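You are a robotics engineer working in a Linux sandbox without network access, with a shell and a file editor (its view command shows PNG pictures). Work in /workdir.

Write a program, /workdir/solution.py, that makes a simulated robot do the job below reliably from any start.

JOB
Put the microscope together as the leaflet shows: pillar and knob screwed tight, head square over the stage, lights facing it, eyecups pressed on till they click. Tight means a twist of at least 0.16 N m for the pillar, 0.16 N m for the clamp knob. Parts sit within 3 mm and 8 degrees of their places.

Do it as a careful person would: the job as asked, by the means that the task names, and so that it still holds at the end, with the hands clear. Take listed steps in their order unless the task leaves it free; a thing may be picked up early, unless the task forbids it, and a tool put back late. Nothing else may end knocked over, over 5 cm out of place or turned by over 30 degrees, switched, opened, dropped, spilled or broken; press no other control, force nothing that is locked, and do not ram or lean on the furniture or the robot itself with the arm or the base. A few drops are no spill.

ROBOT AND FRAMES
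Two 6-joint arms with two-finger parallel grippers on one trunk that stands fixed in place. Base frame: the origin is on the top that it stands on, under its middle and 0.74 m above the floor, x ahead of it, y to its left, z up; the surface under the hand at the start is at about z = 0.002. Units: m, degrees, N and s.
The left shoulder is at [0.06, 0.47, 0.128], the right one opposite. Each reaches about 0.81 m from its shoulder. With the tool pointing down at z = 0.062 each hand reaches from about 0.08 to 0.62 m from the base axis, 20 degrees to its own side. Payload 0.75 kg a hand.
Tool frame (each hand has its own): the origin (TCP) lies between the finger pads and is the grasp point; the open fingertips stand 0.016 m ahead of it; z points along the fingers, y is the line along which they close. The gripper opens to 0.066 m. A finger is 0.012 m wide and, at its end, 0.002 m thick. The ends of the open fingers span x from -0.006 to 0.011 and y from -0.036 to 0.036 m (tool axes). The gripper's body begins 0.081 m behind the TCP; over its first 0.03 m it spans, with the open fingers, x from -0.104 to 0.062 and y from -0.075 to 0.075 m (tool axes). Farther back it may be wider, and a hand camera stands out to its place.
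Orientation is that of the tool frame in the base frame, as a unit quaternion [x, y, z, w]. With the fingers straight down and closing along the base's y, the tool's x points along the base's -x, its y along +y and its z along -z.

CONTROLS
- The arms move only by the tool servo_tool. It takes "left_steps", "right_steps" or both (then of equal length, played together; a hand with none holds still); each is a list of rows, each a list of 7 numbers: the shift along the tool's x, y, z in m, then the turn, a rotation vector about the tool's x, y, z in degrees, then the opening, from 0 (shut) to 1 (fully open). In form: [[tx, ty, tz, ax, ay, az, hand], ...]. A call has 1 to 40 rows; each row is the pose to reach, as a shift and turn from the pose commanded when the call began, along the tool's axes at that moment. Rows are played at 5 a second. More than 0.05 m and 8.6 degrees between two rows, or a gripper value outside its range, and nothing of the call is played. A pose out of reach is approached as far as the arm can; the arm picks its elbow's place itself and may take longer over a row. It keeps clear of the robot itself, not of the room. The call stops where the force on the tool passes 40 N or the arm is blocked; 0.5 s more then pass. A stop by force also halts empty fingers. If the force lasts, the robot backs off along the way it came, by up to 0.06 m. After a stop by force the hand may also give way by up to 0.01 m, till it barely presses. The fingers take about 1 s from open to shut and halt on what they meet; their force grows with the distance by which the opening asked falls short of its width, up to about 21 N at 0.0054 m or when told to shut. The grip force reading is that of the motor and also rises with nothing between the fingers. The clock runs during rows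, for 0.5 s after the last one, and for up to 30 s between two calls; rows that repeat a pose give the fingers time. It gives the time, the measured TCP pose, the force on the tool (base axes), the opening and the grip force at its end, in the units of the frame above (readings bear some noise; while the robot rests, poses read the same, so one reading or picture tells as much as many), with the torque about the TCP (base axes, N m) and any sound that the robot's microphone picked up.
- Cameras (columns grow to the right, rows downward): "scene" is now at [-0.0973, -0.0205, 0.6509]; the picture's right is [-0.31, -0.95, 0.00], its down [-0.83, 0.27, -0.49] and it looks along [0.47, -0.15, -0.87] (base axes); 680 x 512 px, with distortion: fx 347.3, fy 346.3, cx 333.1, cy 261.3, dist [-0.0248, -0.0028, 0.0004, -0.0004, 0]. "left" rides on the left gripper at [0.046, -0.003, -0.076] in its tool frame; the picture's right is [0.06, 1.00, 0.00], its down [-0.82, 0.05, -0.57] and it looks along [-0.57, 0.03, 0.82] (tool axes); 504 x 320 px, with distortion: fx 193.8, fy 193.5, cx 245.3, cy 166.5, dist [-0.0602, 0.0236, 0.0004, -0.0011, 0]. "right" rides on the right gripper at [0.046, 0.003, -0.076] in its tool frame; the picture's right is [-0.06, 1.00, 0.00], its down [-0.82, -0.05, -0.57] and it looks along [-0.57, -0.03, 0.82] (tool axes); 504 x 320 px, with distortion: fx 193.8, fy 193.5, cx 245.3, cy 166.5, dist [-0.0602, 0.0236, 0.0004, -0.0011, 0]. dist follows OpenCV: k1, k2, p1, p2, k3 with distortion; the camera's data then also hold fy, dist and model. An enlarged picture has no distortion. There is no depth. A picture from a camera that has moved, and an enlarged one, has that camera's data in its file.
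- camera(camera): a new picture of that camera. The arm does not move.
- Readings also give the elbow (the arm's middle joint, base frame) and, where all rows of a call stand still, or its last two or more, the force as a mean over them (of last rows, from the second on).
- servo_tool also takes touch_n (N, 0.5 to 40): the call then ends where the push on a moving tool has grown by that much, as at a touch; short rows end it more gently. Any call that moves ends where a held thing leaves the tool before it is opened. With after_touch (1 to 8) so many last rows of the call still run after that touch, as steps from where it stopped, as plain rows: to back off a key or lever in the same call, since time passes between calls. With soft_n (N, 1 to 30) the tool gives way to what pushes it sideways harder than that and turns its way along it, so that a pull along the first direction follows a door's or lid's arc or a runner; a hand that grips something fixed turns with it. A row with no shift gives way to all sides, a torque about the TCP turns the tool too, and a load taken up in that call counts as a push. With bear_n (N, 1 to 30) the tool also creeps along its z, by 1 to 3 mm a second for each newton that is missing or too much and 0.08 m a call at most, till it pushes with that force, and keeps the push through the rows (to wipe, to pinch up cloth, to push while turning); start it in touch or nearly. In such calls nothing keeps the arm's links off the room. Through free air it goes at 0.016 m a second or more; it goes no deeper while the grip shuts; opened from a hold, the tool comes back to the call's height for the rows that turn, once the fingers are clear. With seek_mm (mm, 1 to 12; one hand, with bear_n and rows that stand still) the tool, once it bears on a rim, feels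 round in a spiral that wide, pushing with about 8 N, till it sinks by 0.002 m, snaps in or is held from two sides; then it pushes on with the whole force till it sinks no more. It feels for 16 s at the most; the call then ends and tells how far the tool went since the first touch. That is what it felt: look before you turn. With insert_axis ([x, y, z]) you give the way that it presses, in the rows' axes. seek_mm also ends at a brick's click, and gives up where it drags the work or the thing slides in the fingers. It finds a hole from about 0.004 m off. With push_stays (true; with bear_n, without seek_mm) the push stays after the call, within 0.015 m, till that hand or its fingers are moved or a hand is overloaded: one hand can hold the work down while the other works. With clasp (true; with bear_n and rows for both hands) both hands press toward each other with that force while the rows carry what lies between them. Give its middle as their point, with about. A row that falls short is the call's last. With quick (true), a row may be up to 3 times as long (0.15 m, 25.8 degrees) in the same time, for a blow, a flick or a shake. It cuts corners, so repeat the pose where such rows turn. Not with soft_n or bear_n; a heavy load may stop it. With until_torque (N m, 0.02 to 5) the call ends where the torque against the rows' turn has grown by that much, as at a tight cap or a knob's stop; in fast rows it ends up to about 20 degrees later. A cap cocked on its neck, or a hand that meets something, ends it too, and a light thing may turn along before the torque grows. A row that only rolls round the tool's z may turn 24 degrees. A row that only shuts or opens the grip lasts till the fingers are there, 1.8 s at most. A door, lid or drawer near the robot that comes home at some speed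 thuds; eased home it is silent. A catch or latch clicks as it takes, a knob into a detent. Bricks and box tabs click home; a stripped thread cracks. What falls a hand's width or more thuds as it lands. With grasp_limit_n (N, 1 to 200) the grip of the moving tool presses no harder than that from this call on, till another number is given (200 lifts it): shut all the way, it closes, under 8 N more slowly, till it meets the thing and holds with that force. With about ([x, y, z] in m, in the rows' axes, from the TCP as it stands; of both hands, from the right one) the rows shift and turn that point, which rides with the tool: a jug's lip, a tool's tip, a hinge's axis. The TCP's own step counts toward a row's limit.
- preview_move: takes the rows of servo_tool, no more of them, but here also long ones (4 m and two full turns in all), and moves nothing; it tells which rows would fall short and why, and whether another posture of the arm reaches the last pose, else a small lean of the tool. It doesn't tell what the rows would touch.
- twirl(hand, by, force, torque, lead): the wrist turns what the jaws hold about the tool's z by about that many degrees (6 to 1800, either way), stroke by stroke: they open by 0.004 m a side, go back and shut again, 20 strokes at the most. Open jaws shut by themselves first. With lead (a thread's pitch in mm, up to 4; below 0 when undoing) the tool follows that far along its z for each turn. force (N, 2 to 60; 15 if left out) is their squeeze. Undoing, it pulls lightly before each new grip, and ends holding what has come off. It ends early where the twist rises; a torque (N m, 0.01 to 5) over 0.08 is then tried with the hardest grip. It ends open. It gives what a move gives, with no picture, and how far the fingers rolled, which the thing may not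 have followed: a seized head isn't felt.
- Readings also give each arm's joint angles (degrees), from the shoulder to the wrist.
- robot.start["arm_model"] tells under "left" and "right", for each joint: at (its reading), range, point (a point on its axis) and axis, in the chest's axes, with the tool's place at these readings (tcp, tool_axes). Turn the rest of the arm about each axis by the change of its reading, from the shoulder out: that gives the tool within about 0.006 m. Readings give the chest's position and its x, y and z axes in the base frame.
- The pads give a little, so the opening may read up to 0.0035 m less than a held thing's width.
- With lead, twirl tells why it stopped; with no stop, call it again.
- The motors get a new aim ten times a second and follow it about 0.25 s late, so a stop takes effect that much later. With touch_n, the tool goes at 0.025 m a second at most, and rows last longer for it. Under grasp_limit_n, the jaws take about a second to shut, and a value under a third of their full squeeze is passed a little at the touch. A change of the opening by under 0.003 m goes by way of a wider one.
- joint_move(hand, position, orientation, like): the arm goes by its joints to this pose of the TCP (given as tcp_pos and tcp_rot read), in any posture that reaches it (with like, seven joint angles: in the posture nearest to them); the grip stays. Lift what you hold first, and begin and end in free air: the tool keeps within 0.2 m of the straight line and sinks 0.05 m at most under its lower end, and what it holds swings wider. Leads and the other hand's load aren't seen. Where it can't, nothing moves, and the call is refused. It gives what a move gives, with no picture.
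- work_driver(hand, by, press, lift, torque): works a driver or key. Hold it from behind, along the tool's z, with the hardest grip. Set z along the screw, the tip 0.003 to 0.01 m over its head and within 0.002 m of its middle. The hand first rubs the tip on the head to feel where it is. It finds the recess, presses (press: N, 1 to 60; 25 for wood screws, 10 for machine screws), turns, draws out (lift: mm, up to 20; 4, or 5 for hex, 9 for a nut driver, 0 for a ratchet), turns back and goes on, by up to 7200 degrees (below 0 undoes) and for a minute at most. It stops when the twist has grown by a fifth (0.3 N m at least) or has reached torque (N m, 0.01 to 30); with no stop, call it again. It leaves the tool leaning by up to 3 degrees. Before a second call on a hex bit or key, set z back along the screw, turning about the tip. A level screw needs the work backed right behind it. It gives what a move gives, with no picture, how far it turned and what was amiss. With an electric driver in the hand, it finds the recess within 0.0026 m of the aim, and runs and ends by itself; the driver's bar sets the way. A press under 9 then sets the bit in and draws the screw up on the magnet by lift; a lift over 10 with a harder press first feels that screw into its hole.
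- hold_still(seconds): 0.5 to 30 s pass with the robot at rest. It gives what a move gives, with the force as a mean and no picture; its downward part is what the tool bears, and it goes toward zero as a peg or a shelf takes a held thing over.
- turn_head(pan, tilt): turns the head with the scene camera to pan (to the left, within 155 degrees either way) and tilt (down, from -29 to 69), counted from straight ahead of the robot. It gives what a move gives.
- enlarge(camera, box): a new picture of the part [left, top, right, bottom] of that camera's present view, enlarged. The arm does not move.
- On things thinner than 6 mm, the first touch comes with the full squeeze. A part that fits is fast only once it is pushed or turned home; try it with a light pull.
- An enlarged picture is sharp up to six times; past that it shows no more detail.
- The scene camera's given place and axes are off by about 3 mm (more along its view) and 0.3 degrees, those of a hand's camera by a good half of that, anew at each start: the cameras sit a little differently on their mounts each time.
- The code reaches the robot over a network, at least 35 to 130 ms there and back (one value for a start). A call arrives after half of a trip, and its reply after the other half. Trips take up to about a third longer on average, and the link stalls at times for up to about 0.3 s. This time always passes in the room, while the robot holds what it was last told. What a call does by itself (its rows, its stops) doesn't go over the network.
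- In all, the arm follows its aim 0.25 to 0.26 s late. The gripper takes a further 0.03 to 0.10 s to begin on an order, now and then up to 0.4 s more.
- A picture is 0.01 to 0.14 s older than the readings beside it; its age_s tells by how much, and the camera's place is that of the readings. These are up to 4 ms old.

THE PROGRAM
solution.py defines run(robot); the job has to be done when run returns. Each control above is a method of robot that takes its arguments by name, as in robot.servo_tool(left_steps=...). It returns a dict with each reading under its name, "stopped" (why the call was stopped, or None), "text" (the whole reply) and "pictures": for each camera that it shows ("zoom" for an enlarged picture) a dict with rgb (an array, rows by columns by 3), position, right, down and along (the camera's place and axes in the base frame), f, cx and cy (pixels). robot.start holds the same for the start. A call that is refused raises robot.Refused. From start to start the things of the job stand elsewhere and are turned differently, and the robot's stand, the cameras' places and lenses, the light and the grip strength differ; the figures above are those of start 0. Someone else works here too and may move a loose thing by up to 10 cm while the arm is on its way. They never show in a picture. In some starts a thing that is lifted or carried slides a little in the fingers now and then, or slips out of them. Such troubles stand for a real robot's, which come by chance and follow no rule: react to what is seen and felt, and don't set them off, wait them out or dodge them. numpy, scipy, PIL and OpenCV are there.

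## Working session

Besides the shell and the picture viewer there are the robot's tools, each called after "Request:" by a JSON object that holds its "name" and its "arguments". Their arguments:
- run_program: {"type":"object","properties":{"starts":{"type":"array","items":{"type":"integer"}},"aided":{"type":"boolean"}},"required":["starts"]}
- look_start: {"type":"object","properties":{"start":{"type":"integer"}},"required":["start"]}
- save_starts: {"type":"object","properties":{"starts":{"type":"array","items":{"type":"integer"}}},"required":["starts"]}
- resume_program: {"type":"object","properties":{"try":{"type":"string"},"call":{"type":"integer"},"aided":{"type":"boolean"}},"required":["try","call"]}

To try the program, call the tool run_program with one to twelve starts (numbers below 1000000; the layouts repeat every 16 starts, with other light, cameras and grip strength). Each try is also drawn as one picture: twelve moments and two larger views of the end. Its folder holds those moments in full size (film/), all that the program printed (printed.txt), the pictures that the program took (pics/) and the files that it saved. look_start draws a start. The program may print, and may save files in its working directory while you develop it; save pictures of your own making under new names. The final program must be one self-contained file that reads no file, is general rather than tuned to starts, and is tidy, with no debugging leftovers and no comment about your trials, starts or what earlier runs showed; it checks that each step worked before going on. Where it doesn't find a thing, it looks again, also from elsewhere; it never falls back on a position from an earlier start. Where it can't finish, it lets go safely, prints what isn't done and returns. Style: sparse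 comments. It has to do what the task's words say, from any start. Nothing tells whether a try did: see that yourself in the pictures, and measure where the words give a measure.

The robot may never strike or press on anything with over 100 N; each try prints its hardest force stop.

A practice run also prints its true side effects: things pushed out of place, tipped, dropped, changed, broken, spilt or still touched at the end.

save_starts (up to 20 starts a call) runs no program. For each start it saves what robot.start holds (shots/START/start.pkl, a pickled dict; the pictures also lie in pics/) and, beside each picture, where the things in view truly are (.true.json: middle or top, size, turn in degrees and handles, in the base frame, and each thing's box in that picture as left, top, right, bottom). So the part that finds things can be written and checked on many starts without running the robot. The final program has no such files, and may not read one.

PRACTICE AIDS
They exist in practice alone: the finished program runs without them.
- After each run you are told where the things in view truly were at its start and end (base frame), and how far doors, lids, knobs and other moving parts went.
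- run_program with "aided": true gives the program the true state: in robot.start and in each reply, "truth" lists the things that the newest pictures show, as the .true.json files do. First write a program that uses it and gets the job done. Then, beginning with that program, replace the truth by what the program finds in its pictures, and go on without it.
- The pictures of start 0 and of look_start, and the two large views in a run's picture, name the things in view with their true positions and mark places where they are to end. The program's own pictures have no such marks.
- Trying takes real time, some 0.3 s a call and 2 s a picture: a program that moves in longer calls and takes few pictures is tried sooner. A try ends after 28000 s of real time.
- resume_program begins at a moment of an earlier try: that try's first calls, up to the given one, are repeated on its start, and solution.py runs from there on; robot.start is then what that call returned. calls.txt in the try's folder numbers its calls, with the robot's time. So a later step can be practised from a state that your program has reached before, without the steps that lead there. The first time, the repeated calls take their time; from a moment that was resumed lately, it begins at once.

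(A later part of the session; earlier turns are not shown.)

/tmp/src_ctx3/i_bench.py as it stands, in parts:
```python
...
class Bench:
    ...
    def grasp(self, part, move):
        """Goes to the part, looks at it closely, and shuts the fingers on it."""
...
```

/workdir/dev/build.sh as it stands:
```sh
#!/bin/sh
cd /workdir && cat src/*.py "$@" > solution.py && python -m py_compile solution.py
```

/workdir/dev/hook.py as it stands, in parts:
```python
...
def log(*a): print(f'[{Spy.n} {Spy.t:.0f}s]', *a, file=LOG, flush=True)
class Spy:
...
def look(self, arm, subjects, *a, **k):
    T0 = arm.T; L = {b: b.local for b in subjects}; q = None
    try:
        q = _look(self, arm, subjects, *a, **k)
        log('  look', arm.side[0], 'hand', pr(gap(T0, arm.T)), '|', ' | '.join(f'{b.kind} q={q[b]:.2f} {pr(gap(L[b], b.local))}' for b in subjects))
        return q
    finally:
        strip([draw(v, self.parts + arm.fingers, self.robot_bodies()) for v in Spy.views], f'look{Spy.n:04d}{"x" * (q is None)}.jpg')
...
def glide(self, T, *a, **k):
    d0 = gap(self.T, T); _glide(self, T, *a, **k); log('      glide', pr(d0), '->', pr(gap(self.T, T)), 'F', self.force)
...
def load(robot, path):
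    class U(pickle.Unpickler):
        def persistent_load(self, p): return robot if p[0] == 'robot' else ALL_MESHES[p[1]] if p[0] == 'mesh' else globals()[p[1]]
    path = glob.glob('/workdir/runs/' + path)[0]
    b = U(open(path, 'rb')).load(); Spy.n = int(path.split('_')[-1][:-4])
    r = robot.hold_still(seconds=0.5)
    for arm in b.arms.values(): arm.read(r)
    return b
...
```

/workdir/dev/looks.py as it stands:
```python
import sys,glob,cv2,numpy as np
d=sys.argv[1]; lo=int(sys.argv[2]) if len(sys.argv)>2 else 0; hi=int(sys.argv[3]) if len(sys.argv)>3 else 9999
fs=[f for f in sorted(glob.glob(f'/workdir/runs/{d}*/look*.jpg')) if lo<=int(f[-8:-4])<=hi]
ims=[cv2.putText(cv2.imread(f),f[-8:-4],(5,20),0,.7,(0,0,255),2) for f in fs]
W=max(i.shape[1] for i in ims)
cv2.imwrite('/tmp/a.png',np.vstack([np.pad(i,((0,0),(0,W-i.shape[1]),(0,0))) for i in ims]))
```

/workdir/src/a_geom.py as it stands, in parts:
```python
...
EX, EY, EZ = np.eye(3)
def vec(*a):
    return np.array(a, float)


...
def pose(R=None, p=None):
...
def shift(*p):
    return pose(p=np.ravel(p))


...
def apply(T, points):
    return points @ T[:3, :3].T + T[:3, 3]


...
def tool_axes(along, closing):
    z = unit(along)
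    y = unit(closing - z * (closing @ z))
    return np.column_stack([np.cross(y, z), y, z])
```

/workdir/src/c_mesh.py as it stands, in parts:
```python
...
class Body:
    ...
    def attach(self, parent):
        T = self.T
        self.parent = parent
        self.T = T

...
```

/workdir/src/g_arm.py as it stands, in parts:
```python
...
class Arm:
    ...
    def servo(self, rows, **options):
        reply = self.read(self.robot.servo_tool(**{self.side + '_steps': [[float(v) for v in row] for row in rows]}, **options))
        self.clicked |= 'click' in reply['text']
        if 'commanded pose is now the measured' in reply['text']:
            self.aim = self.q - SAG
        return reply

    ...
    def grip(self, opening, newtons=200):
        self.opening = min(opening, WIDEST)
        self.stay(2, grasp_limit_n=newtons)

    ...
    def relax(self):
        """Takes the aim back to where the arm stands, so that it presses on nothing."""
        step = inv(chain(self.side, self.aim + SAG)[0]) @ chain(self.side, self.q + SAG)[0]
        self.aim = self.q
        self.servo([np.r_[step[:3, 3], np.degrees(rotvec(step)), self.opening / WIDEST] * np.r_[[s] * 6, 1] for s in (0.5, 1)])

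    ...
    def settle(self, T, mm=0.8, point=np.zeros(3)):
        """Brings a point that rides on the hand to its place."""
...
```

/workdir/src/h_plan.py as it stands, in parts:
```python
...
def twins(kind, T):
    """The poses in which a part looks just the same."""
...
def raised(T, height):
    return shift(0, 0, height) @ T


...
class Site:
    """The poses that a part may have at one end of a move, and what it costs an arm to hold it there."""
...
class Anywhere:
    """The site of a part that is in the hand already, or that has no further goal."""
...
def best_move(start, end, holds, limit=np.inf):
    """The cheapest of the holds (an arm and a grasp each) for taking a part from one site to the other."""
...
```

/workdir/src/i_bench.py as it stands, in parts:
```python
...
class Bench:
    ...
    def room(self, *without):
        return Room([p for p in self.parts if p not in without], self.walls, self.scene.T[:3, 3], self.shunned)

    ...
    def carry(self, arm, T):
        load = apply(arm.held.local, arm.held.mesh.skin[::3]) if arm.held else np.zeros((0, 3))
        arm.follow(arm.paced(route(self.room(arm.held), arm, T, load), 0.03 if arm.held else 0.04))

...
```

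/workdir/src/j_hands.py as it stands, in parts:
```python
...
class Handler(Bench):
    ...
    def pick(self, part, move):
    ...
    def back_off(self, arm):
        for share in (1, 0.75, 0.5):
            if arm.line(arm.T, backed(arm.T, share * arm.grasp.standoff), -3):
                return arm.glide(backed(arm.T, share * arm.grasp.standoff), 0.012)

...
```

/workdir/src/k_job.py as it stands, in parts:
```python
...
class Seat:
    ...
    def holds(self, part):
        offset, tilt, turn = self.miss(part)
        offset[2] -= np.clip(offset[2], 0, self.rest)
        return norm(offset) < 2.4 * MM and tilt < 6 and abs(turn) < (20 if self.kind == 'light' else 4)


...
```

```bash
cd /workdir; awk '/STEP pillar/{c++} c>=2' runs/020_start2/log.txt | grep "roll\|until_torque\|catches\|screw" | cut -c1-200 | head -60; grep -n "^\[46[0-6]" runs/020_start2/log.txt | cut -c1-220
```

```text
[326 400s]     > servo_tool {'until_torque': 0.1} F [-0.7, 1.3, -1.5] Tq [0.15, -0.26, 0.12] w 0.0291 | 
[326 400s] roll False q5 159 T [ 316.4 -187.9  112.4] tq 0.12 F [-0.7  1.3 -1.5] w 29.1 
[328 402s] catches True 
[330 407s] roll False q5 -159 T [ 317.6 -190.6  113.3] tq -0.06 F [-0.7 -0.6 -1.3] w 41.2 
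[334 414s]     > servo_tool {'until_torque': 0.1} F [-0.1, -1.6, 0.7] Tq [0.05, 0.0, 0.11] w 0.0295 | 
[334 414s] roll False q5 159 T [ 316.6 -189.1  108.6] tq 0.11 F [-0.1 -1.6  0.7] w 29.5 
[336 419s] roll False q5 -159 T [ 314.7 -187.8  108. ] tq -0.04 F [1.4 0.7 1. ] w 41.6 
[339 427s]     > servo_tool {'until_torque': 0.1} F [1.7, 0.4, -0.7] Tq [0.1, -0.02, 0.09] w 0.0291 | 
[339 427s] roll False q5 159 T [ 316.6 -188.7  111.3] tq 0.09 F [ 1.7  0.4 -0.7] w 29.1 
[341 431s] roll False q5 -159 T [ 315.9 -188.   111.9] tq -0.03 F [ 1.3  0.5 -1.4] w 41.4 
[344 437s]     > servo_tool {'until_torque': 0.1} F [0.2, -0.9, -0.7] Tq [0.05, 0.0, -0.2] w 0.0294 | stopped in row 7 (right hand): the torque grew by the amount asked; the commanded pose is now the 
[344 437s] roll True q5 -25 T [ 316.7 -188.8  108.2] tq -0.2 F [ 0.2 -0.9 -0.7] w 29.4 
[346 440s] roll False q5 -160 T [ 316.8 -188.6  108.3] tq -0.08 F [1.6 1.4 0.3] w 41.5 
[348 446s]     > servo_tool {'until_torque': 0.25} F [-1.0, -1.3, 0.5] Tq [0.06, -0.09, -0.33] w 0.0288 | stopped in row 10 (right hand): the torque grew by the amount asked; the commanded pose is now
[348 446s] roll True q5 -144 T [ 316.9 -188.4  108.2] tq -0.33 F [-1.  -1.3  0.5] w 28.8 
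[349 447s] screw True 
[424 538s]     > servo_tool {'until_torque': 0.1} F [-0.3, 0.8, 2.4] Tq [-0.08, 0.22, 0.1] w 0.0323 | 
[424 538s] roll False q5 159 T [ 316.5 -188.2  191.3] tq 0.1 F [-0.3  0.8  2.4] w 32.3 
[426 540s] catches True 
[428 546s] roll False q5 -159 T [ 317.6 -190.7  192.2] tq -0.04 F [-4.4 -3.4 -2. ] w 44.2 
[432 553s]     > servo_tool {'until_torque': 0.1} F [4.3, 3.2, 0.3] Tq [-0.03, -0.01, 0.13] w 0.033 | 
[432 553s] roll False q5 160 T [ 316.4 -189.7  191.7] tq 0.13 F [4.3 3.2 0.3] w 33.0 
[434 558s] roll False q5 -159 T [ 315.  -190.   191.7] tq -0.08 F [ 2.   2.  -0.6] w 43.8 
[437 565s]     > servo_tool {'until_torque': 0.1} F [-0.6, -1.5, -0.8] Tq [-0.11, 0.11, 0.11] w 0.0327 | 
[437 565s] roll False q5 159 T [ 316.8 -188.2  190. ] tq 0.11 F [-0.6 -1.5 -0.8] w 32.7 
[439 569s] roll False q5 -158 T [ 318.  -187.7  191.1] tq -0.05 F [0.9 0.6 0.9] w 43.9 
[442 577s]     > servo_tool {'until_torque': 0.1} F [2.5, 2.8, 0.4] Tq [-0.03, 0.07, 0.1] w 0.0329 | 
[442 577s] roll False q5 159 T [ 316.7 -190.1  190.3] tq 0.1 F [2.5 2.8 0.4] w 32.9 
[444 582s] roll False q5 -159 T [ 315.8 -191.6  190.7] tq -0.06 F [1.3 1.3 0.6] w 43.8 
[447 589s]     > servo_tool {'until_torque': 0.1} F [0.8, -2.6, 0.4] Tq [-0.05, 0.18, 0.1] w 0.0327 | 
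[447 589s] roll False q5 159 T [ 316.9 -189.   188.7] tq 0.1 F [ 0.8 -2.6  0.4] w 32.7 
[449 594s] roll False q5 -158 T [ 318.  -187.7  189.9] tq -0.07 F [-2.2 -3.8 -1.4] w 44.0 
[454 602s]     > servo_tool {'until_torque': 0.1} F [0.8, -0.6, -0.3] Tq [-0.06, 0.08, 0.08] w 0.0327 | 
[454 602s] roll False q5 159 T [ 317.  -189.1  188.8] tq 0.08 F [ 0.8 -0.6 -0.3] w 32.7 
[456 606s] roll False q5 -158 T [ 317.5 -186.4  191.7] tq -0.08 F [ 1.8  1.3 -0.3] w 44.0 
[461 615s]     > servo_tool {'until_torque': 0.1} F [-1.0, 0.7, 1.9] Tq [0.0, -0.07, -0.19] w 0.0332 | stopped in row 14 (right hand): the torque grew by the amount asked; the commanded pose is now th
[461 615s] roll True q5 102 T [ 316.6 -189.2  187. ] tq -0.19 F [-1.   0.7  1.9] w 33.2 
[463 619s] roll False q5 -160 T [ 317.6 -189.6  187.1] tq -0.06 F [0.1 1.5 2. ] w 43.9 
[465 624s]     > servo_tool {'until_torque': 0.25} F [1.3, 1.1, -0.7] Tq [-0.05, 0.02, 0.06] w 0.0322 | stopped in row 8 (right hand): the torque grew by the amount asked; the commanded pose is now th
[465 624s] roll True q5 -148 T [ 317.7 -189.6  187. ] tq 0.06 F [ 1.3  1.1 -0.7] w 32.2 
[466 625s] screw True 
346:[461 615s]     > servo_tool {'until_torque': 0.1} F [-1.0, 0.7, 1.9] Tq [0.0, -0.07, -0.19] w 0.0332 | stopped in row 14 (right hand): the torque grew by the amount asked; the commanded pose is now the measured one
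347:[461 615s] roll True q5 102 T [ 316.6 -189.2  187. ] tq -0.19 F [-1.   0.7  1.9] w 33.2 
348:[463 619s] roll False q5 -160 T [ 317.6 -189.6  187.1] tq -0.06 F [0.1 1.5 2. ] w 43.9 
349:[465 624s]     > servo_tool {'until_torque': 0.25} F [1.3, 1.1, -0.7] Tq [-0.05, 0.02, 0.06] w 0.0322 | stopped in row 8 (right hand): the torque grew by the amount asked; the commanded pose is now the measured one
350:[465 624s] roll True q5 -148 T [ 317.7 -189.6  187. ] tq 0.06 F [ 1.3  1.1 -0.7] w 32.2 
351:[466 625s] screw True 
```

```bash
cd /workdir; grep -v "glide\|roll\|truth base" runs/020_start12/log.txt | cut -c1-250 | grep -v "File\|\^\^" | head -90
```

```text
[15 5s] survey missing [] cpu 24
[15 5s] ==== STEP plate
[18 33s] calibrate right [-0.  -1.1  0.6  2.6 -1.2  3.4] [-2.3 -0.5 -1.2] eye [ 44.    0.6 -75.1] 
[22 36s]   look r hand [-2.7  3.3  2.3] [0.  0.  0.1] | light q=0.85 [-2.4  1.8  8.1] [-0.6  3.1 -0.9]
[23 36s]       truth light est-true [-6.8  2.2  0.6] true [0.128, -0.177, 0.012] yaw 105.0 (est 105.3) tilt 90 (est 90.2) [-0.003, 0.027]
[23 36s] inspect None 
[23 36s] aside light at [ 121.2 -174.8   12.6] right lean -75.0 depth 2.5 open 32 q [ 69.5   7.  124.6  11.8  60.2  42.4] -> [ -5.   21.9 101.2  -2.7  64.9  -4.1] end [ 425.2 -505.3    8.5] 
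[28 42s]   look r hand [-2.5 -0.6 -0.8] [-0.3  0.4  0.1] | light q=0.86 [-0.1  0.1  0.5] [-1.2 -0.5  0.1]
[31 44s]   look r hand [-0.4 -0.5  0. ] [ 0.   0.1 -0.1] | light q=0.93 [-0.   0.   0.1] [-0.7 -0.4  0.1]
[34 49s] pick light width 14.7 of 15.6 
[36 52s]     > servo_tool {} F [0.0, 1.8, 1.2] Tq [-0.03, -0.03, -0.05] w 0.0 | stopped in row 2 (right hand): the held thing left the tool; the commanded pose is now the measured one
[36 52s] RECOVER Trouble('the right arm was stopped: stopped in row 2 (right hand): the held thing left the tool; the commanded pose is now the measured one') 
    self.carry(arm, target(height + 0.012))
    arm.follow(arm.paced(route(self.room(arm.held), arm, T, load), 0.03 if arm.held else 0.04))
    raise Trouble(f'the {self.side} arm was stopped: {reply["stopped"]}')

[37 53s]     > hold_still {'seconds': 0.5} F [0.4, 0.79, 2.06] Tq [-0.06, 0.0, -0.07] w 0.0 | 
[41 58s]     > hold_still {'seconds': 0.5} F [-0.71, -0.23, -3.4] Tq [0.1, 0.01, 0.02] w 0.0318 | 
[52 61s] review missing [] cpu 14
[52 61s] ==== STEP plate
[56 80s]   look r hand [0.6 0.4 0.7] [-0.  -0.4 -0.2] | light q=0.88 [-2.5  2.2  9.3] [ 7.4  5.4 -1.1]
[57 80s]       truth light est-true [-6.8  2.7  1.2] true [0.121, -0.176, 0.012] yaw 88.0 (est 88.1) tilt 90 (est 90.0) [-0.003, 0.027]
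[57 80s] inspect None 
[57 80s] aside light at [ 114.2 -173.3   13.2] right lean -82.5 depth 2.5 open 32 q [ 75.1   2.8 128.9   7.   52.3  67.6] -> [ -3.8  17.1 108.6  -3.6  54.6  26.7] end [ 427.1 -487.7    8.7] cpu 3
[62 87s]   look r hand [-2.3 -0.1 -0.3] [-0.2 -0.  -0. ] | light q=0.86 [-0.2  0.3  0.5] [ 0.1  0.1 -0.1]
[65 90s]   look r hand [-0.1  0.1 -0.4] [-0.2  0.1 -0. ] | light q=0.90 [ 0.1 -0.1 -0.4] [-0.4  0.1 -0. ]
[69 95s] pick light width 14.7 of 15.6 
[77 104s]   look r hand [ 1.4 -0.7 -0.2] [0.  0.2 0.2] | light q=0.88 [-0.1 -0.5  0. ] [ 0.1  0.5 -0.3]
[77 104s]   before lower: in hand [22.5 -0.5 16. ] [-83.1   0.3]
[78 104s]       truth light est-true [-0.   7.4  1.7] true [0.461, -0.508, 0.029] yaw 52.0 (est 53.2) tilt 81 (est 81.8) [0.009, 0.049]
[81 108s]     > servo_tool {'bear_n': 2} F [0.38, -0.46, 5.45] Tq [0.03, -0.21, 0.04] w 0.0146 | 
[81 108s] lower 1.7 
[87 112s]   look r hand [-2.8 -1.  -0.2] [ 0.1  0.5 -0.1] | light q=0.95 [-5.7 -2.2 -0.8] [25.5 -6.2 -1.4]
[88 112s]       truth light est-true [-4.5  5.6 -1. ] true [0.458, -0.509, 0.01] yaw 53.0 (est 53.7) tilt 90 (est 90.5) [0.001, 0.018]
[88 112s] set_down None 
[88 112s] ==== STEP plate
[88 112s] plan plate at [  98.5 -178.6    5.1] cost 2.31 direct True right lean 15.0 depth 3.0 open 66 q [ 72.9   9.  123.9  10.6  57.9  39.7] -> [ 41.4  11.6 114.9   7.3  66.7  29.1] end [ 266.9 -236.    22.7] 
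[94 119s]   look r hand [1.4 2.1 0. ] [ 0.3 -0.1 -0.2] | plate q=0.99 [-0.4 -0.3 -0. ] [-0.2  0.3 -2.1]
[97 121s]   look r hand [-0.7 -0.7 -0.2] [-0.   0.1 -0.2] | plate q=0.99 [-0.  -0.1 -0.1] [-0.2  0.3 -0.1]
[100 126s] pick plate width 58.9 of 59.6 
[106 131s]   look r hand [ 0.9 -1.2 -2.8] [ 0.2 -0.9  0. ] | plate q=0.88 [-0.4 -0.4  0.6] [ 0.1 -0.1 -0. ] | base q=0.87 [-0.1 -0.2  0. ] [-0.  0.  0.]
[110 132s]   look r hand [-0.6 -0.1 -0.5] [-0.1 -0.2  0. ] | plate q=0.88 [-0.1 -0.   0.1] [0.1 0.1 0. ] | base q=0.89 [-0.   0.2  0. ] [0. 0. 0.]
[110 132s] RECOVER Trouble('the plate sits badly in the fingers') 
    self.insert(arm, seat, raised(move.end, -2 * MM))
    self.hover(arm, host, local, seat.entry + 0.008)
    raise Trouble(f'the {part.kind} sits badly in the fingers')

[111 134s]     > hold_still {'seconds': 0.5} F [-0.18, -0.2, 1.28] Tq [0.06, -0.05, -0.04] w 0.0589 | 
[114 139s]     > hold_still {'seconds': 0.5} F [-0.39, -0.4, -3.35] Tq [0.06, -0.06, 0.07] w 0.0589 | 
[125 143s] review missing [] 
[125 143s] ==== STEP plate
[125 143s] aside plate at [ 270.7 -559.   290.5] right lean 15.0 depth 3.0 open 66  -> [ 67.4  -0.5 136.4  12.7  56.5  39. ] end [ 100. -240.    2.] 
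[130 150s]   look r hand [-0.7 -1.   0.6] [-0.2 -0.1  0.1] | plate q=0.96 [-0.1  0.1  0.7] [ 0.1 -0.1  0. ]
[130 150s]   before lower: in hand [-2.7 -0.4 19.2] [15.3  0.2]
[131 150s]       truth plate est-true [-6.1  1.  -2. ] true [0.105, -0.241, 0.031] yaw 99.0 (est 15.0) tilt 1 (est 0.4) [0.026, 0.035]
[134 155s]     > servo_tool {'bear_n': 2} F [0.04, 0.82, 2.39] Tq [-0.07, -0.07, -0.04] w 0.0582 | 
[135 156s]     > servo_tool {'bear_n': 2} F [0.08, 0.99, 3.52] Tq [-0.02, -0.07, 0.01] w 0.0582 | 
[135 156s] lower -3.6 
[141 160s]   look r hand [0.1 0.4 0.3] [-0.1  0.1 -0.1] | plate q=0.99 [ 0.  -1.3  0.2] [-0.3 -0.8 -2. ]
[142 160s]       truth plate est-true [-6.3  1.5 -1.3] true [0.106, -0.242, 0.004] yaw 99.0 (est 13.0) tilt 0 (est 0.8) [0.0, 0.008]
[142 160s] set_down None 
[142 160s] ==== STEP plate
[142 160s] plan plate at [  99.7 -240.5    2.7] cost 2.38 direct True right lean 7.5 depth 3.0 open 66 q [ 72.8  -3.6 139.8   5.6  49.8  51.1] -> [ 42.8   2.4 126.1   7.   50.6 104.6] end [ 266.9 -236.    22.7] 
[147 165s]   look r hand [-0.9 -0.1 -0.1] [-0.  -0.2 -0.1] | plate q=0.99 [0.  0.  0.1] [-0.1  0.1 -1.8]
[150 167s]   look r hand [-0.4 -0.2 -0.5] [-0.1  0.1  0. ] | plate q=0.99 [-0.   0.1  0. ] [ 0.1  0.1 -1.5]
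[154 173s] pick plate width 58.9 of 59.6 
[159 178s]   look r hand [ 0.9  0.5 -1.6] [-0.3 -0.1  0. ] | plate q=0.90 [-0.4 -0.4  0.4] [ 0.  -0.5 -0. ] | base q=0.80 [-0.2 -0.1  0. ] [0.  0.  0.1]
[163 180s]   look r hand [ 1.1 -0.2  0. ] [-0.1 -0.1 -0.2] | plate q=0.85 [ 0.1 -0.  -0.1] [0.  0.1 0. ] | base q=0.71 [0.1 0.1 0. ] [ 0. -0. -0.]
[163 180s]   before lower: in hand [-0.5 -0.4 18.9] [7.9 0.1]
[164 180s]       truth plate est-true [-5.5  3.8 -1.9] true [0.273, -0.24, 0.037] yaw 19.0 (est -70.9) tilt 1 (est 0.2) [0.033, 0.042]
[167 185s]     > servo_tool {'bear_n': 5} F [1.64, 0.26, 7.22] Tq [0.05, -0.15, -0.11] w 0.0589 | 
[167 185s] lower 0.3 
[173 189s]   look r hand [ 0.4 -0.5 -0.3] [-0.1 -0.1 -0. ] | plate q=0.90 [ 1.  -0.7 -2.8] [-0.  -0.3  0.9] | base q=0.83 [-0.1  0.1  0. ] [0. 0. 0.]
[173 189s] RECOVER Trouble('the plate does not sit right') 
    return self.fasten(arm, seat)
    r = f(self, *a, **k)
    raise Trouble(f'the {seat.kind} does not sit right')

[174 191s]     > hold_still {'seconds': 0.5} F [-0.31, -0.15, -2.93] Tq [0.05, -0.04, 0.07] w 0.0661 | 
[178 196s]     > hold_still {'seconds': 0.5} F [-0.79, -0.34, -2.71] Tq [0.04, 0.01, -0.01] w 0.0661 | 
[189 198s] review missing [] 
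[189 198s] ==== STEP plate
[189 198s] plan plate at [ 266.9 -236.2   22.3] cost inf direct True none 
[189 198s] aside head at [ 182.8 -364.3   52.8] right lean 7.5 depth 6.5 open 66 q [ 38.8 -23.1 143.7  -2.2  68.4  -6.7] -> [ 71.3 -13.8 135.7   6.4  62.4  63.7] end [ 100. -240.    2.] 
[194 206s]   look r hand [-0.3 -1.8  0.2] [0.4 0.1 0. ] | head q=0.90 [-0.1 -0.2 -0.3] [-0.1  0.1 -0.2]
[197 209s]   look r hand [-0.7 -0.5 -0.2] [-0.1  0.1 -0. ] | head q=0.84 [-0.  -0.1 -0.2] [-0.1  0.1 -0.1]
[203 217s] pick head width 54.8 of 55.0 
[206 220s] RECOVER Lost('the plate is not where it was') 
    self.hover(arm, table, T, 0.01)
    self.watch()
```

```bash
cd /workdir; grep -v "glide\|roll\|truth base\|hold_still" runs/020_start12/log.txt | cut -c1-200 | grep -v "File\|\^\^" | sed -n '84,110p'; echo; grep -v "glide\|roll\|truth base\|hold_still" runs/020_start2/log.txt | cut -c1-200 | grep -v "File\|\^\^" | awk '/\[782 /{f=1} f' | grep -v "^$\|^    " | head -40; ls runs/020_start2 | tr '\n' ' ' | cut -c1-1800; du -sh runs/020*
```

```text
    self.watch()
    raise Lost(part)

[221 230s] review missing ['plate'] cpu 4
[221 230s] ==== STEP plate
[221 230s] aside head at [ 269.4 -561.5  275.2] right lean 7.5 depth 6.5 open 66  -> [ 18.3 -16.2 138.1   0.4  67.3  13.8] end [ 240. -400.    2.] 
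[227 238s]   look r hand [-0.9  0.1 -0. ] [ 0.1 -0.1 -0. ] | head q=0.84 [-0.7 -0.6 -0.1] [ 0.2 -0.  -0.2]
[227 238s]   before lower: in hand [-9.7 -0.6 74.3] [7.8 0.2]
[228 238s]       truth head est-true [-4.1  3.2 -0.5] true [0.245, -0.404, 0.076] yaw 0.0 (est 0.6) tilt 1 (est 0.9) [0.024, 0.129]
[231 244s]     > servo_tool {'bear_n': 2} F [0.39, -0.54, 2.05] Tq [0.18, -0.09, -0.05] w 0.0548 | 
[231 244s] lower -0.8 
[237 248s]   look r hand [ 0.  -0.1 -0.3] [-0.2 -0.1 -0.1] | head q=0.94 [-0.5 -0.1 -0.4] [ 0.2 -0.   0. ]
[238 248s]       truth head est-true [-4.1  3.2 -1.7] true [0.244, -0.404, 0.054] yaw 0.0 (est 0.5) tilt 0 (est 0.2) [0.002, 0.105]
[238 248s] set_down None 
[238 248s] ==== STEP plate
[261 277s] calibrate left [ 0.2 -0.2 -0.1 -0.6  2.7 -4.4] [-0.9 -0.5  0.8] eye [ 43.4  -2.1 -74. ] 
[267 279s] RECOVER Trouble('the plate is nowhere to be seen') 
    return self.search(seats[0].kind)
    r = f(self, *a, **k)
    raise Trouble(f'the {kind} is nowhere to be seen')

[280 288s] review missing ['plate'] cpu 4
[280 288s] ==== STEP plate
[306 321s] RECOVER Trouble('the plate is nowhere to be seen') 
    return self.search(seats[0].kind)
    r = f(self, *a, **k)
    raise Trouble(f'the {kind} is nowhere to be seen')

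[782 963s] review missing [] 
[782 963s] ==== STEP eyecup
[788 972s] RECOVER Lost('the eyecup is not where it was') 
[805 986s] review missing [] 
[805 986s] ==== STEP eyecup
[810 992s]   look r hand [ 1.3  0.7 -0.8] [-0.4  0.3 -0.2] | eyecup q=0.53 [ 0.3  1.3 -0.1] [-1.5  0.4 -0. ]
[813 995s] RECOVER Lost('the eyecup is not where it was') 
[829 1006s] review missing [] 
[829 1006s] ==== STEP eyecup
[835 1013s]   look r hand [-0.7 -0.1  0.4] [ 0.  -0.2  0.2] | eyecup q=0.71 [ 1.2 -3.  -0.9] [1.4 0.7 0.1]
[838 1016s] RECOVER Lost('the eyecup is not where it was') 
[854 1027s] review missing [] 
[854 1027s] ==== STEP eyecup
[860 1039s] RECOVER Lost('the eyecup is not where it was') 
[877 1055s] review missing [] 
[877 1055s] ==== STEP eyecup
[883 1062s]   look r hand [-0.3 -0.6  1. ] [ 0.1 -0.1  0.1] | eyecup q=0.53 [ 0.7 -2.5  7.5] [-1.3  0.5 -0.1]
[886 1065s]   look r hand [-0.2 -0.2 -1.5] [-0.  -0.  -0.2] | eyecup q=0.52 [-2.2  2.4  4.3] [-0.3  0.2  0.2]
[891 1073s] pick eyecup width 34.0 of 38.0 cpu 4
[892 1074s]     > servo_tool {'bear_n': 10} F [1.41, 0.34, 11.42] Tq [-0.04, 0.0, -0.04] w 0.0332 | 
[893 1076s]     > servo_tool {'bear_n': 15} F [1.33, 0.95, 15.44] Tq [-0.07, 0.06, 0.01] w 0.0331 | 
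[894 1078s]     > servo_tool {'bear_n': 20} F [1.4, -0.28, 20.38] Tq [-0.4, 0.12, -0.05] w 0.0324 | 
[895 1079s]     > servo_tool {'bear_n': 25} F [0.88, -0.86, 27.04] Tq [-0.4, 0.07, -0.04] w 0.0321 | 
[895 1079s] click False 
[901 1083s] RECOVER Lost('the eyecup is not where it was') 
[917 1094s] review missing [] cpu 8
[917 1094s] ==== STEP eyepiece
[921 1106s] RECOVER Lost('the eyepiece is not where it was') 
[937 1117s] review missing [] cpu 5
[937 1117s] ==== STEP eyepiece
[941 1127s] RECOVER Lost('the eyepiece is not where it was') 
[957 1138s] review missing [] 
[957 1138s] ==== STEP eyepiece
[961 1145s] RECOVER Lost('the eyepiece is not where it was') 
[977 1156s] review missing [] 
[977 1156s] ==== STEP eyepiece
[981 1164s] RECOVER Lost('the eyepiece is not where it was') 
[997 1174s] review missing [] cpu 5
[997 1174s] ==== STEP eyepiece
[1001 1184s] RECOVER Lost('the eyepiece is not where it was') 
calls.txt film film.png log.txt look0024.jpg look0027.jpg look0042.jpg look0046.jpg look0057.jpg look0063.jpg look0075.jpg look0078.jpg look0089.jpg look0093.jpg look0104.jpg look0112.jpg look0116.jpg look0125.jpg look0129.jpg look0139.jpg look0143.jpg look0157.jpg look0162.jpg look0172.jpg look0177.jpg look0190.jpg look0200.jpg look0210.jpg look0214.jpg look0225.jpg look0229.jpg look0240.jpg look0244.jpg look0256.jpg look0264.jpg look0267.jpg look0279.jpg look0292.jpg look0301.jpg look0304.jpg look0315.jpg look0319.jpg look0355.jpg look0362.jpg look0365.jpg look0375.jpg look0379.jpg look0394.jpg look0400.jpg look0403.jpg look0415.jpg look0419.jpg look0472.jpg look0479.jpg look0482.jpg look0491.jpg look0495.jpg look0509.jpg look0530.jpg look0533.jpg look0542.jpg look0546.jpg look0561.jpg look0568.jpg look0571.jpg look0580.jpg look0584.jpg look0597.jpg look0604.jpg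 look0607.jpg look0619.jpg look0623.jpg look0643.jpg look0653.jpg look0659.jpg look0662.jpg look0672.jpg look0676.jpg look0688.jpg look0694.jpg look0697.jpg look0706.jpg look0710.jpg look0727.jpg look0749.jpg look0752.jpg look0766x.jpg look0788x.jpg look0810.jpg look0813x.jpg look0835.jpg look0838x.jpg look0860x.jpg look0883.jpg look0886.jpg look0901x.jpg look0921x.jpg look0941x.jpg look0961x.jpg look0981x.jpg look1001x.jpg look1021x.jpg map0015.jpg map0525.jpg map0638.jpg map0743.jpg map0782.jpg map0805.jpg map0829.jpg map0854.jpg map0877.jpg map0917.jpg map0937.jpg map0957.jpg map0977.jpg map0997.jpg map1017.jpg pics printed.txt solution.py step_bracket_356.pkl step_eyecup_689.pkl step_eyecup_743.pkl step_eyecup_782.pkl step_eyecup_805.pkl step_eyecup_829.pkl step_eyecup_854.pkl step_eyecup_877.pkl step_eyepiece_1017.pkl step_eyepiece_562.pkl step_eyepiece_598.pkl step_eyepiece_638.pkl step_eyepiece_654.pkl s
288M	runs/020_start12
403M	runs/020_start2
```

```bash
cd /workdir; python dev/looks.py 020_start2 700 770; python -c "
import cv2;print(cv2.imread('/tmp/a.png').shape)"
```

```text
(1440, 1680, 3)Traceback (most recent call last):
  File "/workdir/dev/looks.py", line 3, in <module>
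    fs=[f for f in sorted(glob.glob(f'/workdir/runs/{d}*/look*.jpg')) if lo<=int(f[-8:-4])<=hi]
                                                                             ~~~^^^^^^^^^^
ValueError: invalid literal for int() with base 10: '766x'
```

View /tmp/a.png

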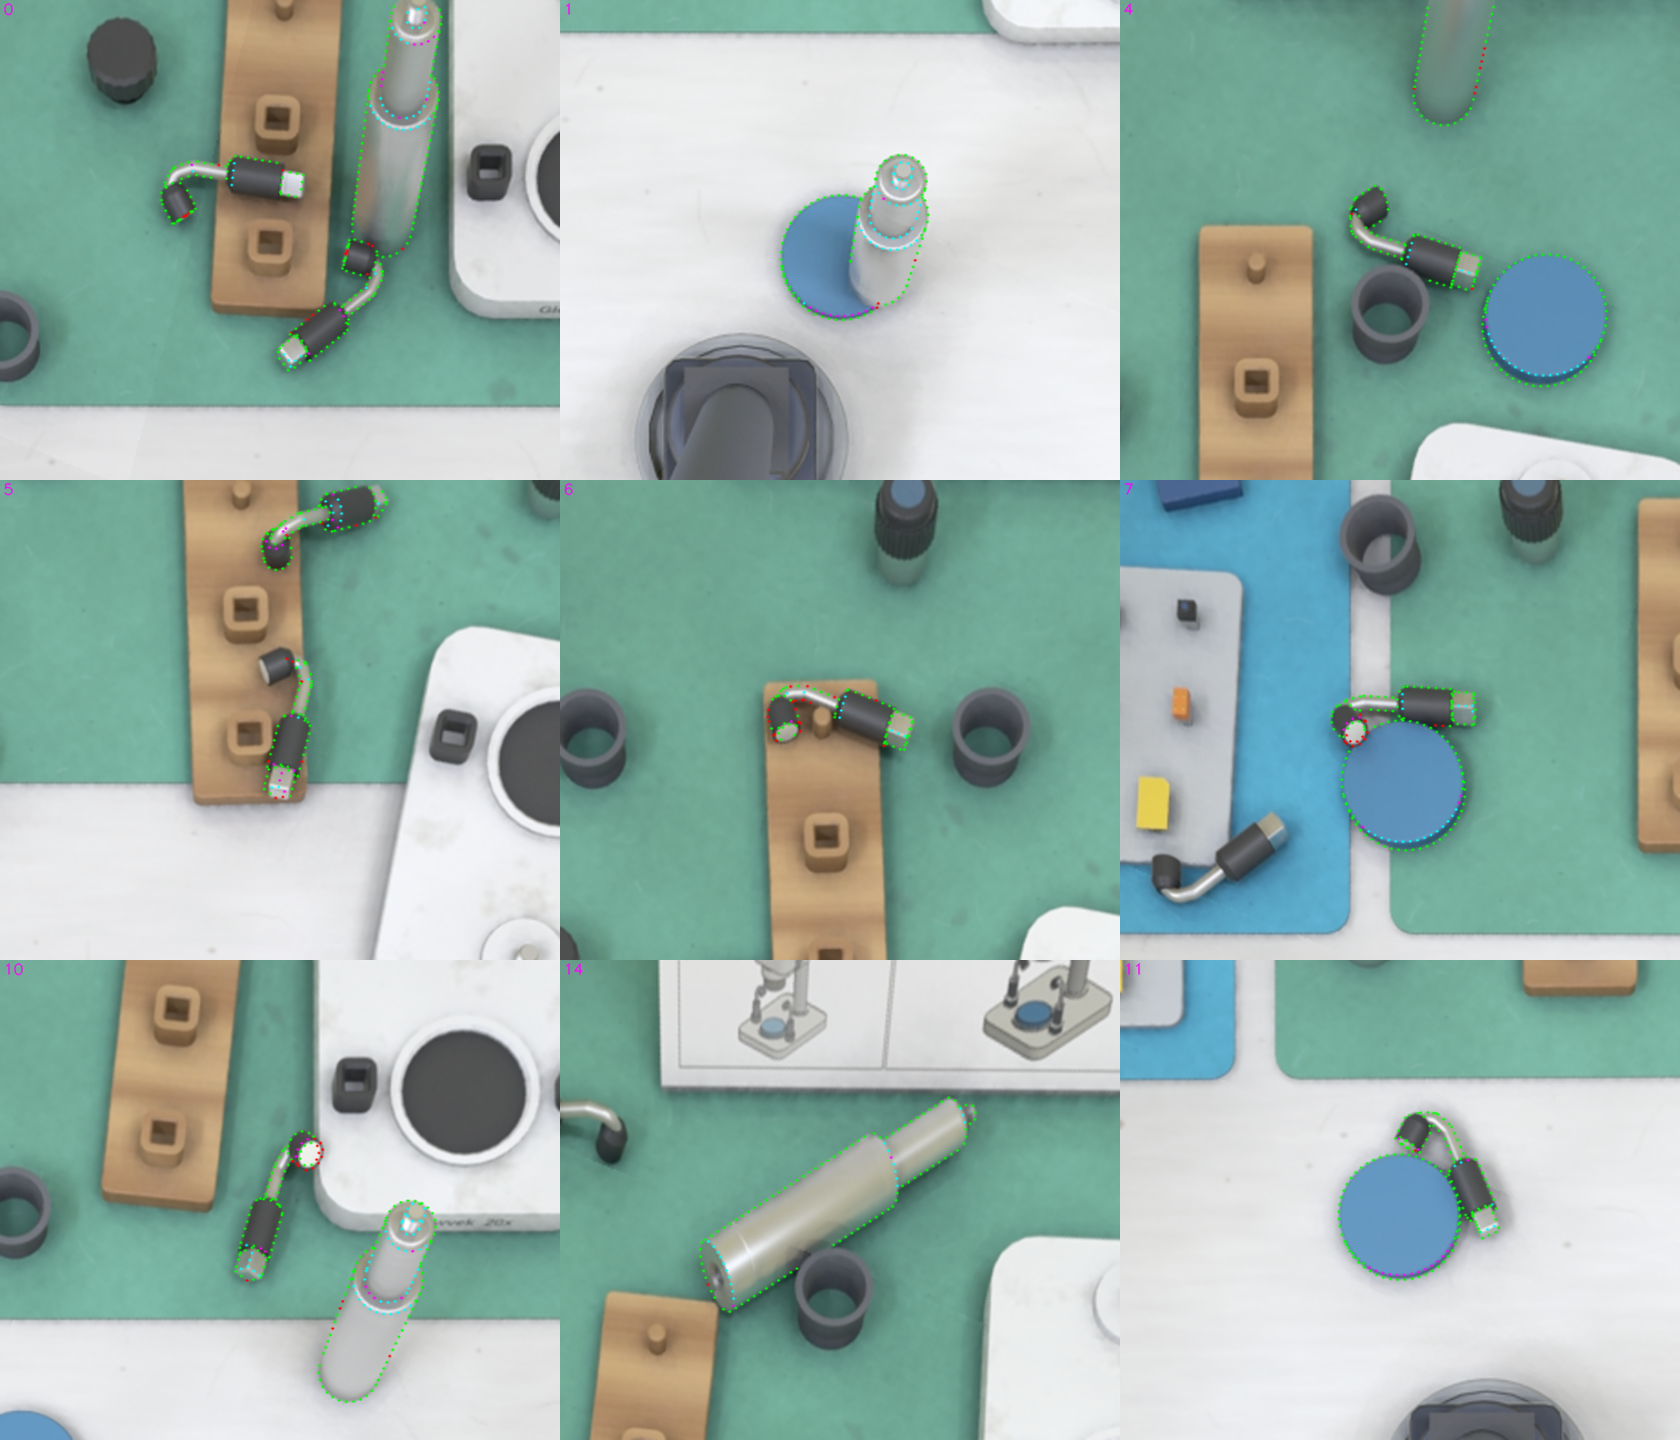

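```bash
cd /workdir; cat > dev/looks.py <<'EOF'
import sys,glob,cv2,re,os,numpy as np
if os.path.exists('/tmp/a.png'): os.remove('/tmp/a.png')
d=sys.argv[1]; num=lambda f:int(re.findall(r'look(\d+)',f)[0])
fs=sorted(glob.glob(f'/workdir/runs/{d}/look*.jpg'))
if ',' in sys.argv[2]: fs=[f for f in fs if num(f) in eval(sys.argv[2])]
else: fs=[f for f in fs if int(sys.argv[2])<=num(f)<=int(sys.argv[-1])]
ims=[cv2.putText(cv2.imread(f),str(num(f)),(5,20),0,.7,(0,0,255),2) for f in fs]
W=max(i.shape[1] for i in ims)
cv2.imwrite('/tmp/a.png',np.vstack([np.pad(i,((0,0),(0,W-i.shape[1]),(0,0))) for i in ims]))
EOF
python dev/looks.py 020_start2 697,710,727,766; df -h /workdir | tail -1
```

```text
/dev/vda        252G  2.8G   79G   4% /
```

View /tmp/a.png

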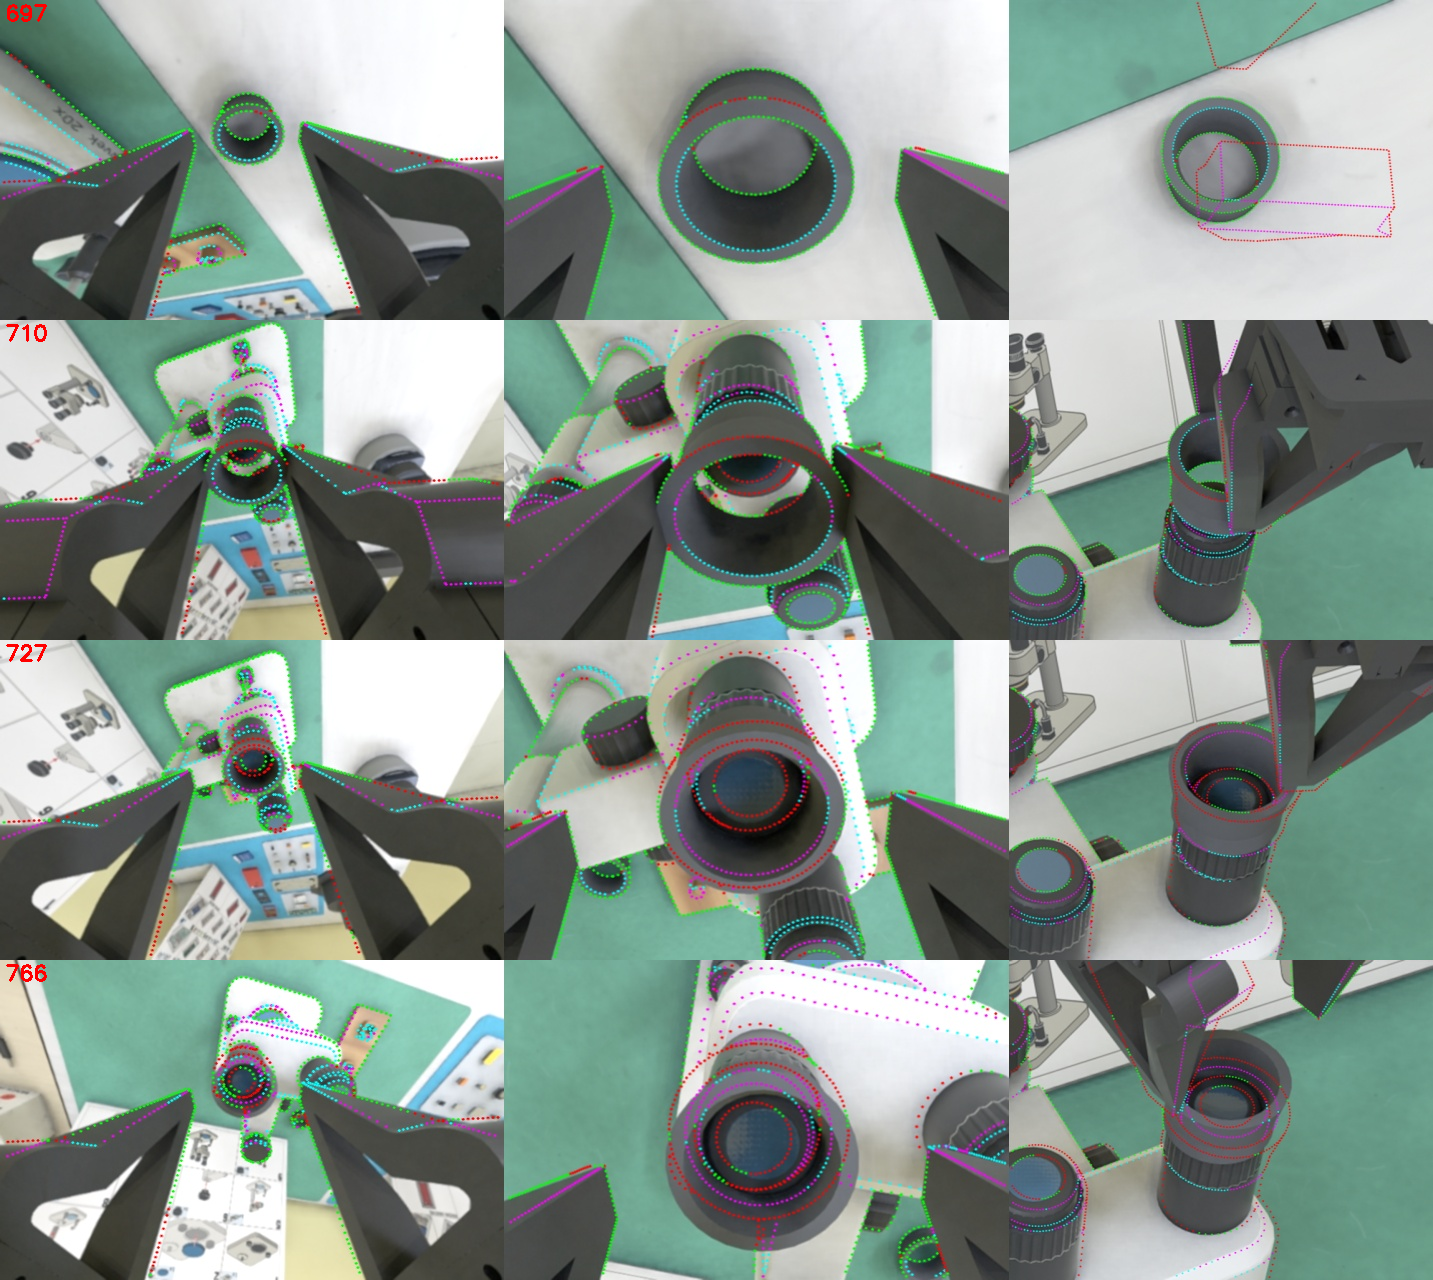

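```bash
cd /workdir; cat > dev/x.py <<'EOF'
def run(robot):
    robot = Spy(robot)
    try:
        job = load(robot, '020_start2/step_head_473*')
        seat = job.steps[4][0]; arm = job.arms['right']
        def yaws():
            robot.camera(camera='scene')
            return {t['name'].split()[-1]: (t['yaw'], t['centre'][1]) for t in Spy.truth if t['name'] in ('clamp knob', 'focus bracket', 'pillar', 'microscope base')}
        log([t for t in (yaws(), Spy.truth)[1] if t['name'] in ('clamp knob', 'focus bracket')])
        site = Site(job.room(seat.part), seat.part, twins(seat.kind, seat.part.T))
        move = best_move(site, Anywhere(), job.holds(seat.part)[1])
        job.pick(seat.part, move)
        def step(d):
            arm.servo([[0, 0, 0, 0, 0, d, 0]] * 1); arm.aim = arm.aim + np.r_[0, 0, 0, 0, 0, d]
            log('step', d, 'aim', round(arm.aim[5], 1), 'q5', round(arm.q[5], 2), 'tq', arm.torque[2], 'F', arm.force, 'w', arm.width, yaws())
            return arm.torque[2]
        for limit in (0.42,):
            for k in range(30):
                if step(1.5) > limit: break
            step(0); step(0)
            for k in range(16): step(-1.5)
            for k in range(30):
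                if step(1.5) > limit: break
        arm.grip(arm.grasp.opening); log(yaws())
        arm.held = None; seat.part.attach(job.base); arm.relax(); job.back_off(arm)
        # push the ring sideways
        B = job.steps[3][0].part
        arm.grip(0)
        side = B.T[:3, 0]
        T = pose(tool_axes(-EZ, np.cross(EZ, side) * np.sign(np.cross(EZ, side) @ arm.T[:3, 1])), apply(B.T, vec(0.046, 0, 0.035)))
        job.carry(arm, raised(T, 0.04)); arm.settle(T)
        for k in range(14):
            arm.glide(shift(-side * 0.001 * (k + 4)) @ T, 0.003, touching=True); log('push', k, arm.force, yaws())
        arm.glide(T); log(yaws())
    except Exception:
        log(traceback.format_exc()); raise
EOF
dev/build.sh dev/hook.py dev/x.py
```

```text
(no output)
```

Request:
{"name": "resume_program", "arguments": {"try": "020_start2", "call": 473, "aided": true}}

```text
start 2: the program crashed; ended at 627 s after 4 calls; force stops 0; side effects: none; picture: runs/021_start2/film.png
truly, at the start (base frame, m): microscope base middle [0.252, -0.19, 0.019], turned -88.0 degrees; gooseneck light middle [0.39, 0.076, 0.009], turned 50.0 degrees; gooseneck light middle [0.49, 0.093, 0.009], turned -2.0 degrees; stage plate middle [0.253, 0.077, 0.006], turned -7.0 degrees; focus bracket middle [0.297, -0.47, 0.025], turned 73.0 degrees; microscope head middle [0.331, -0.36, 0.054], turned 20.0 degrees; eyepiece middle [0.415, -0.03, 0.022], turned 61.0 degrees; eyepiece middle [0.226, -0.361, 0.022], turned 126.0 degrees; pillar middle [0.347, 0.141, 0.076], turned 72.0 degrees; clamp knob middle [0.079, -0.234, 0.012], turned 140.0 degrees; eyecup middle [0.357, -0.074, 0.012], turned -84.0 degrees; eyecup middle [0.078, -0.164, 0.01], turned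 20.0 degrees; leaflet middle [0.531, 0.42, 0.135], turned -90.0 degrees; leaflet middle [0.518, -0.287, 0.135], turned -89.0 degrees; back cover middle [0.352, 0.34, 0.008], turned -2.0 degrees; keypad middle [0.208, 0.54, 0.015], turned -87.0 degrees
truly, at the end (base frame, m): microscope base middle [0.252, -0.191, 0.019], turned -89.0 degrees; gooseneck light middle [0.216, -0.146, 0.057], turned -91.0 degrees; gooseneck light middle [0.218, -0.237, 0.057], turned 93.0 degrees; stage plate middle [0.217, -0.192, 0.025], turned -24.0 degrees; focus bracket middle [0.259, -0.192, 0.141], turned -89.0 degrees; microscope head middle [0.331, -0.36, 0.054], turned 20.0 degrees; eyepiece middle [0.415, -0.03, 0.022], turned 61.0 degrees; eyepiece middle [0.226, -0.361, 0.022], turned 126.0 degrees; pillar middle [0.314, -0.19, 0.098], turned 117.0 degrees; clamp knob middle [0.314, -0.19, 0.176], turned -84.0 degrees; eyecup middle [0.357, -0.074, 0.012], turned -84.0 degrees; eyecup middle [0.078, -0.164, 0.01], turned 20.0 degrees; leaflet middle [0.518, -0.287, 0.135], turned -89.0 degrees; peg rack middle [0.235, -0.045, 0.013], turned -90.0 degrees; keypad middle [0.208, 0.54, 0.015], turned -87.0 degrees; earpiece middle [0.254, 0.311, 0.015], turned -90.0 degrees
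Traceback (most recent call last):
  File "solution.py", line 2149, in run
    job.pick(seat.part, move)
    ~~~~~~~~^^^^^^^^^^^^^^^^^
  File "solution.py", line 2060, in g
    r = f(self, *a, **k)
  File "solution.py", line 1654, in pick
    self.approach(part, move)
    ~~~~~~~~~~~~~^^^^^^^^^^^^
  File "solution.py", line 1640, in approach
    self.carry(arm, backed(self.intent, grasp.standoff))
    ~~~~~~~~~~^^^^^^^^^^^^^^^^^^^^^^^^^^^^^^^^^^^^^^^^^^
  File "solution.py", line 1354, in carry
    arm.follow(arm.paced(route(self.room(arm.held), arm, T, load), 0.03 if arm.held else 0.04))
    ~~~~~~~~~~^^^^^^^^^^^^^^^^^^^^^^^^^^^^^^^^^^^^^^^^^^^^^^^^^^^^^^^^^^^^^^^^^^^^^^^^^^^^^^^^^
  File "solution.py", line 938, in follow
    reply = self.servo(rows)
  File "solution.py", line 892, in servo
    reply = self.read(self.robot.servo_tool(**{self.side + '_steps': [[float(v) for v in row] for row in rows]}, **options))
                      ~~~~~~~~~~~~~~~~~~~~~^^^^^^^^^^^^^^^^^^^^^^^^^^^^^^^^^^^^^^^^^^^^^^^^^^^^^^^^^^^^^^^^^^^^^^^^^^^^^^^^
  File "solution.py", line 2028, in call
    try: r = getattr(self.r, name)(**k)
             ~~~~~~~~~~~~~~~~~~~~~^^^^^
Refused: row 1 steps farther than a row can; nothing moved
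```

```bash
cd /workdir; grep -v "glide" runs/021*/log.txt | cut -c1-250 | sed "s/'//g" | head -120
```

```text
[474 626s]     > hold_still {seconds: 0.5} F [-0.27, -1.31, -2.39] Tq [0.08, -0.01, 0.05] w 0.0491 | 
[475 626s] [{name: focus bracket, centre: [0.259, -0.192, 0.141], size: [0.062, 0.143, 0.045], yaw: -89.0, tilt: 1, foot_top_z: [0.118, 0.165]}, {name: clamp knob, centre: [0.314, -0.19, 0.176], size: [0.034, 0.034, 0.023], yaw
[477 626s] REFUSED servo_tool row 1 steps farther than a row can; nothing moved
[477 626s] Traceback (most recent call last):
  File "solution.py", line 2149, in run
    job.pick(seat.part, move)
    ~~~~~~~~^^^^^^^^^^^^^^^^^
  File "solution.py", line 2060, in g
    r = f(self, *a, **k)
  File "solution.py", line 1654, in pick
    self.approach(part, move)
    ~~~~~~~~~~~~~^^^^^^^^^^^^
  File "solution.py", line 1640, in approach
    self.carry(arm, backed(self.intent, grasp.standoff))
    ~~~~~~~~~~^^^^^^^^^^^^^^^^^^^^^^^^^^^^^^^^^^^^^^^^^^
  File "solution.py", line 1354, in carry
    arm.follow(arm.paced(route(self.room(arm.held), arm, T, load), 0.03 if arm.held else 0.04))
    ~~~~~~~~~~^^^^^^^^^^^^^^^^^^^^^^^^^^^^^^^^^^^^^^^^^^^^^^^^^^^^^^^^^^^^^^^^^^^^^^^^^^^^^^^^^
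  File "solution.py", line 938, in follow
    reply = self.servo(rows)
  File "solution.py", line 892, in servo
    reply = self.read(self.robot.servo_tool(**{self.side + _steps: [[float(v) for v in row] for row in rows]}, **options))
                      ~~~~~~~~~~~~~~~~~~~~~^^^^^^^^^^^^^^^^^^^^^^^^^^^^^^^^^^^^^^^^^^^^^^^^^^^^^^^^^^^^^^^^^^^^^^^^^^^^^^^^
  File "solution.py", line 2028, in call
    try: r = getattr(self.r, name)(**k)
             ~~~~~~~~~~~~~~~~~~~~~^^^^^
           ~~~~~~~~~~~~^^
Refused: row 1 steps farther than a row can; nothing moved
```

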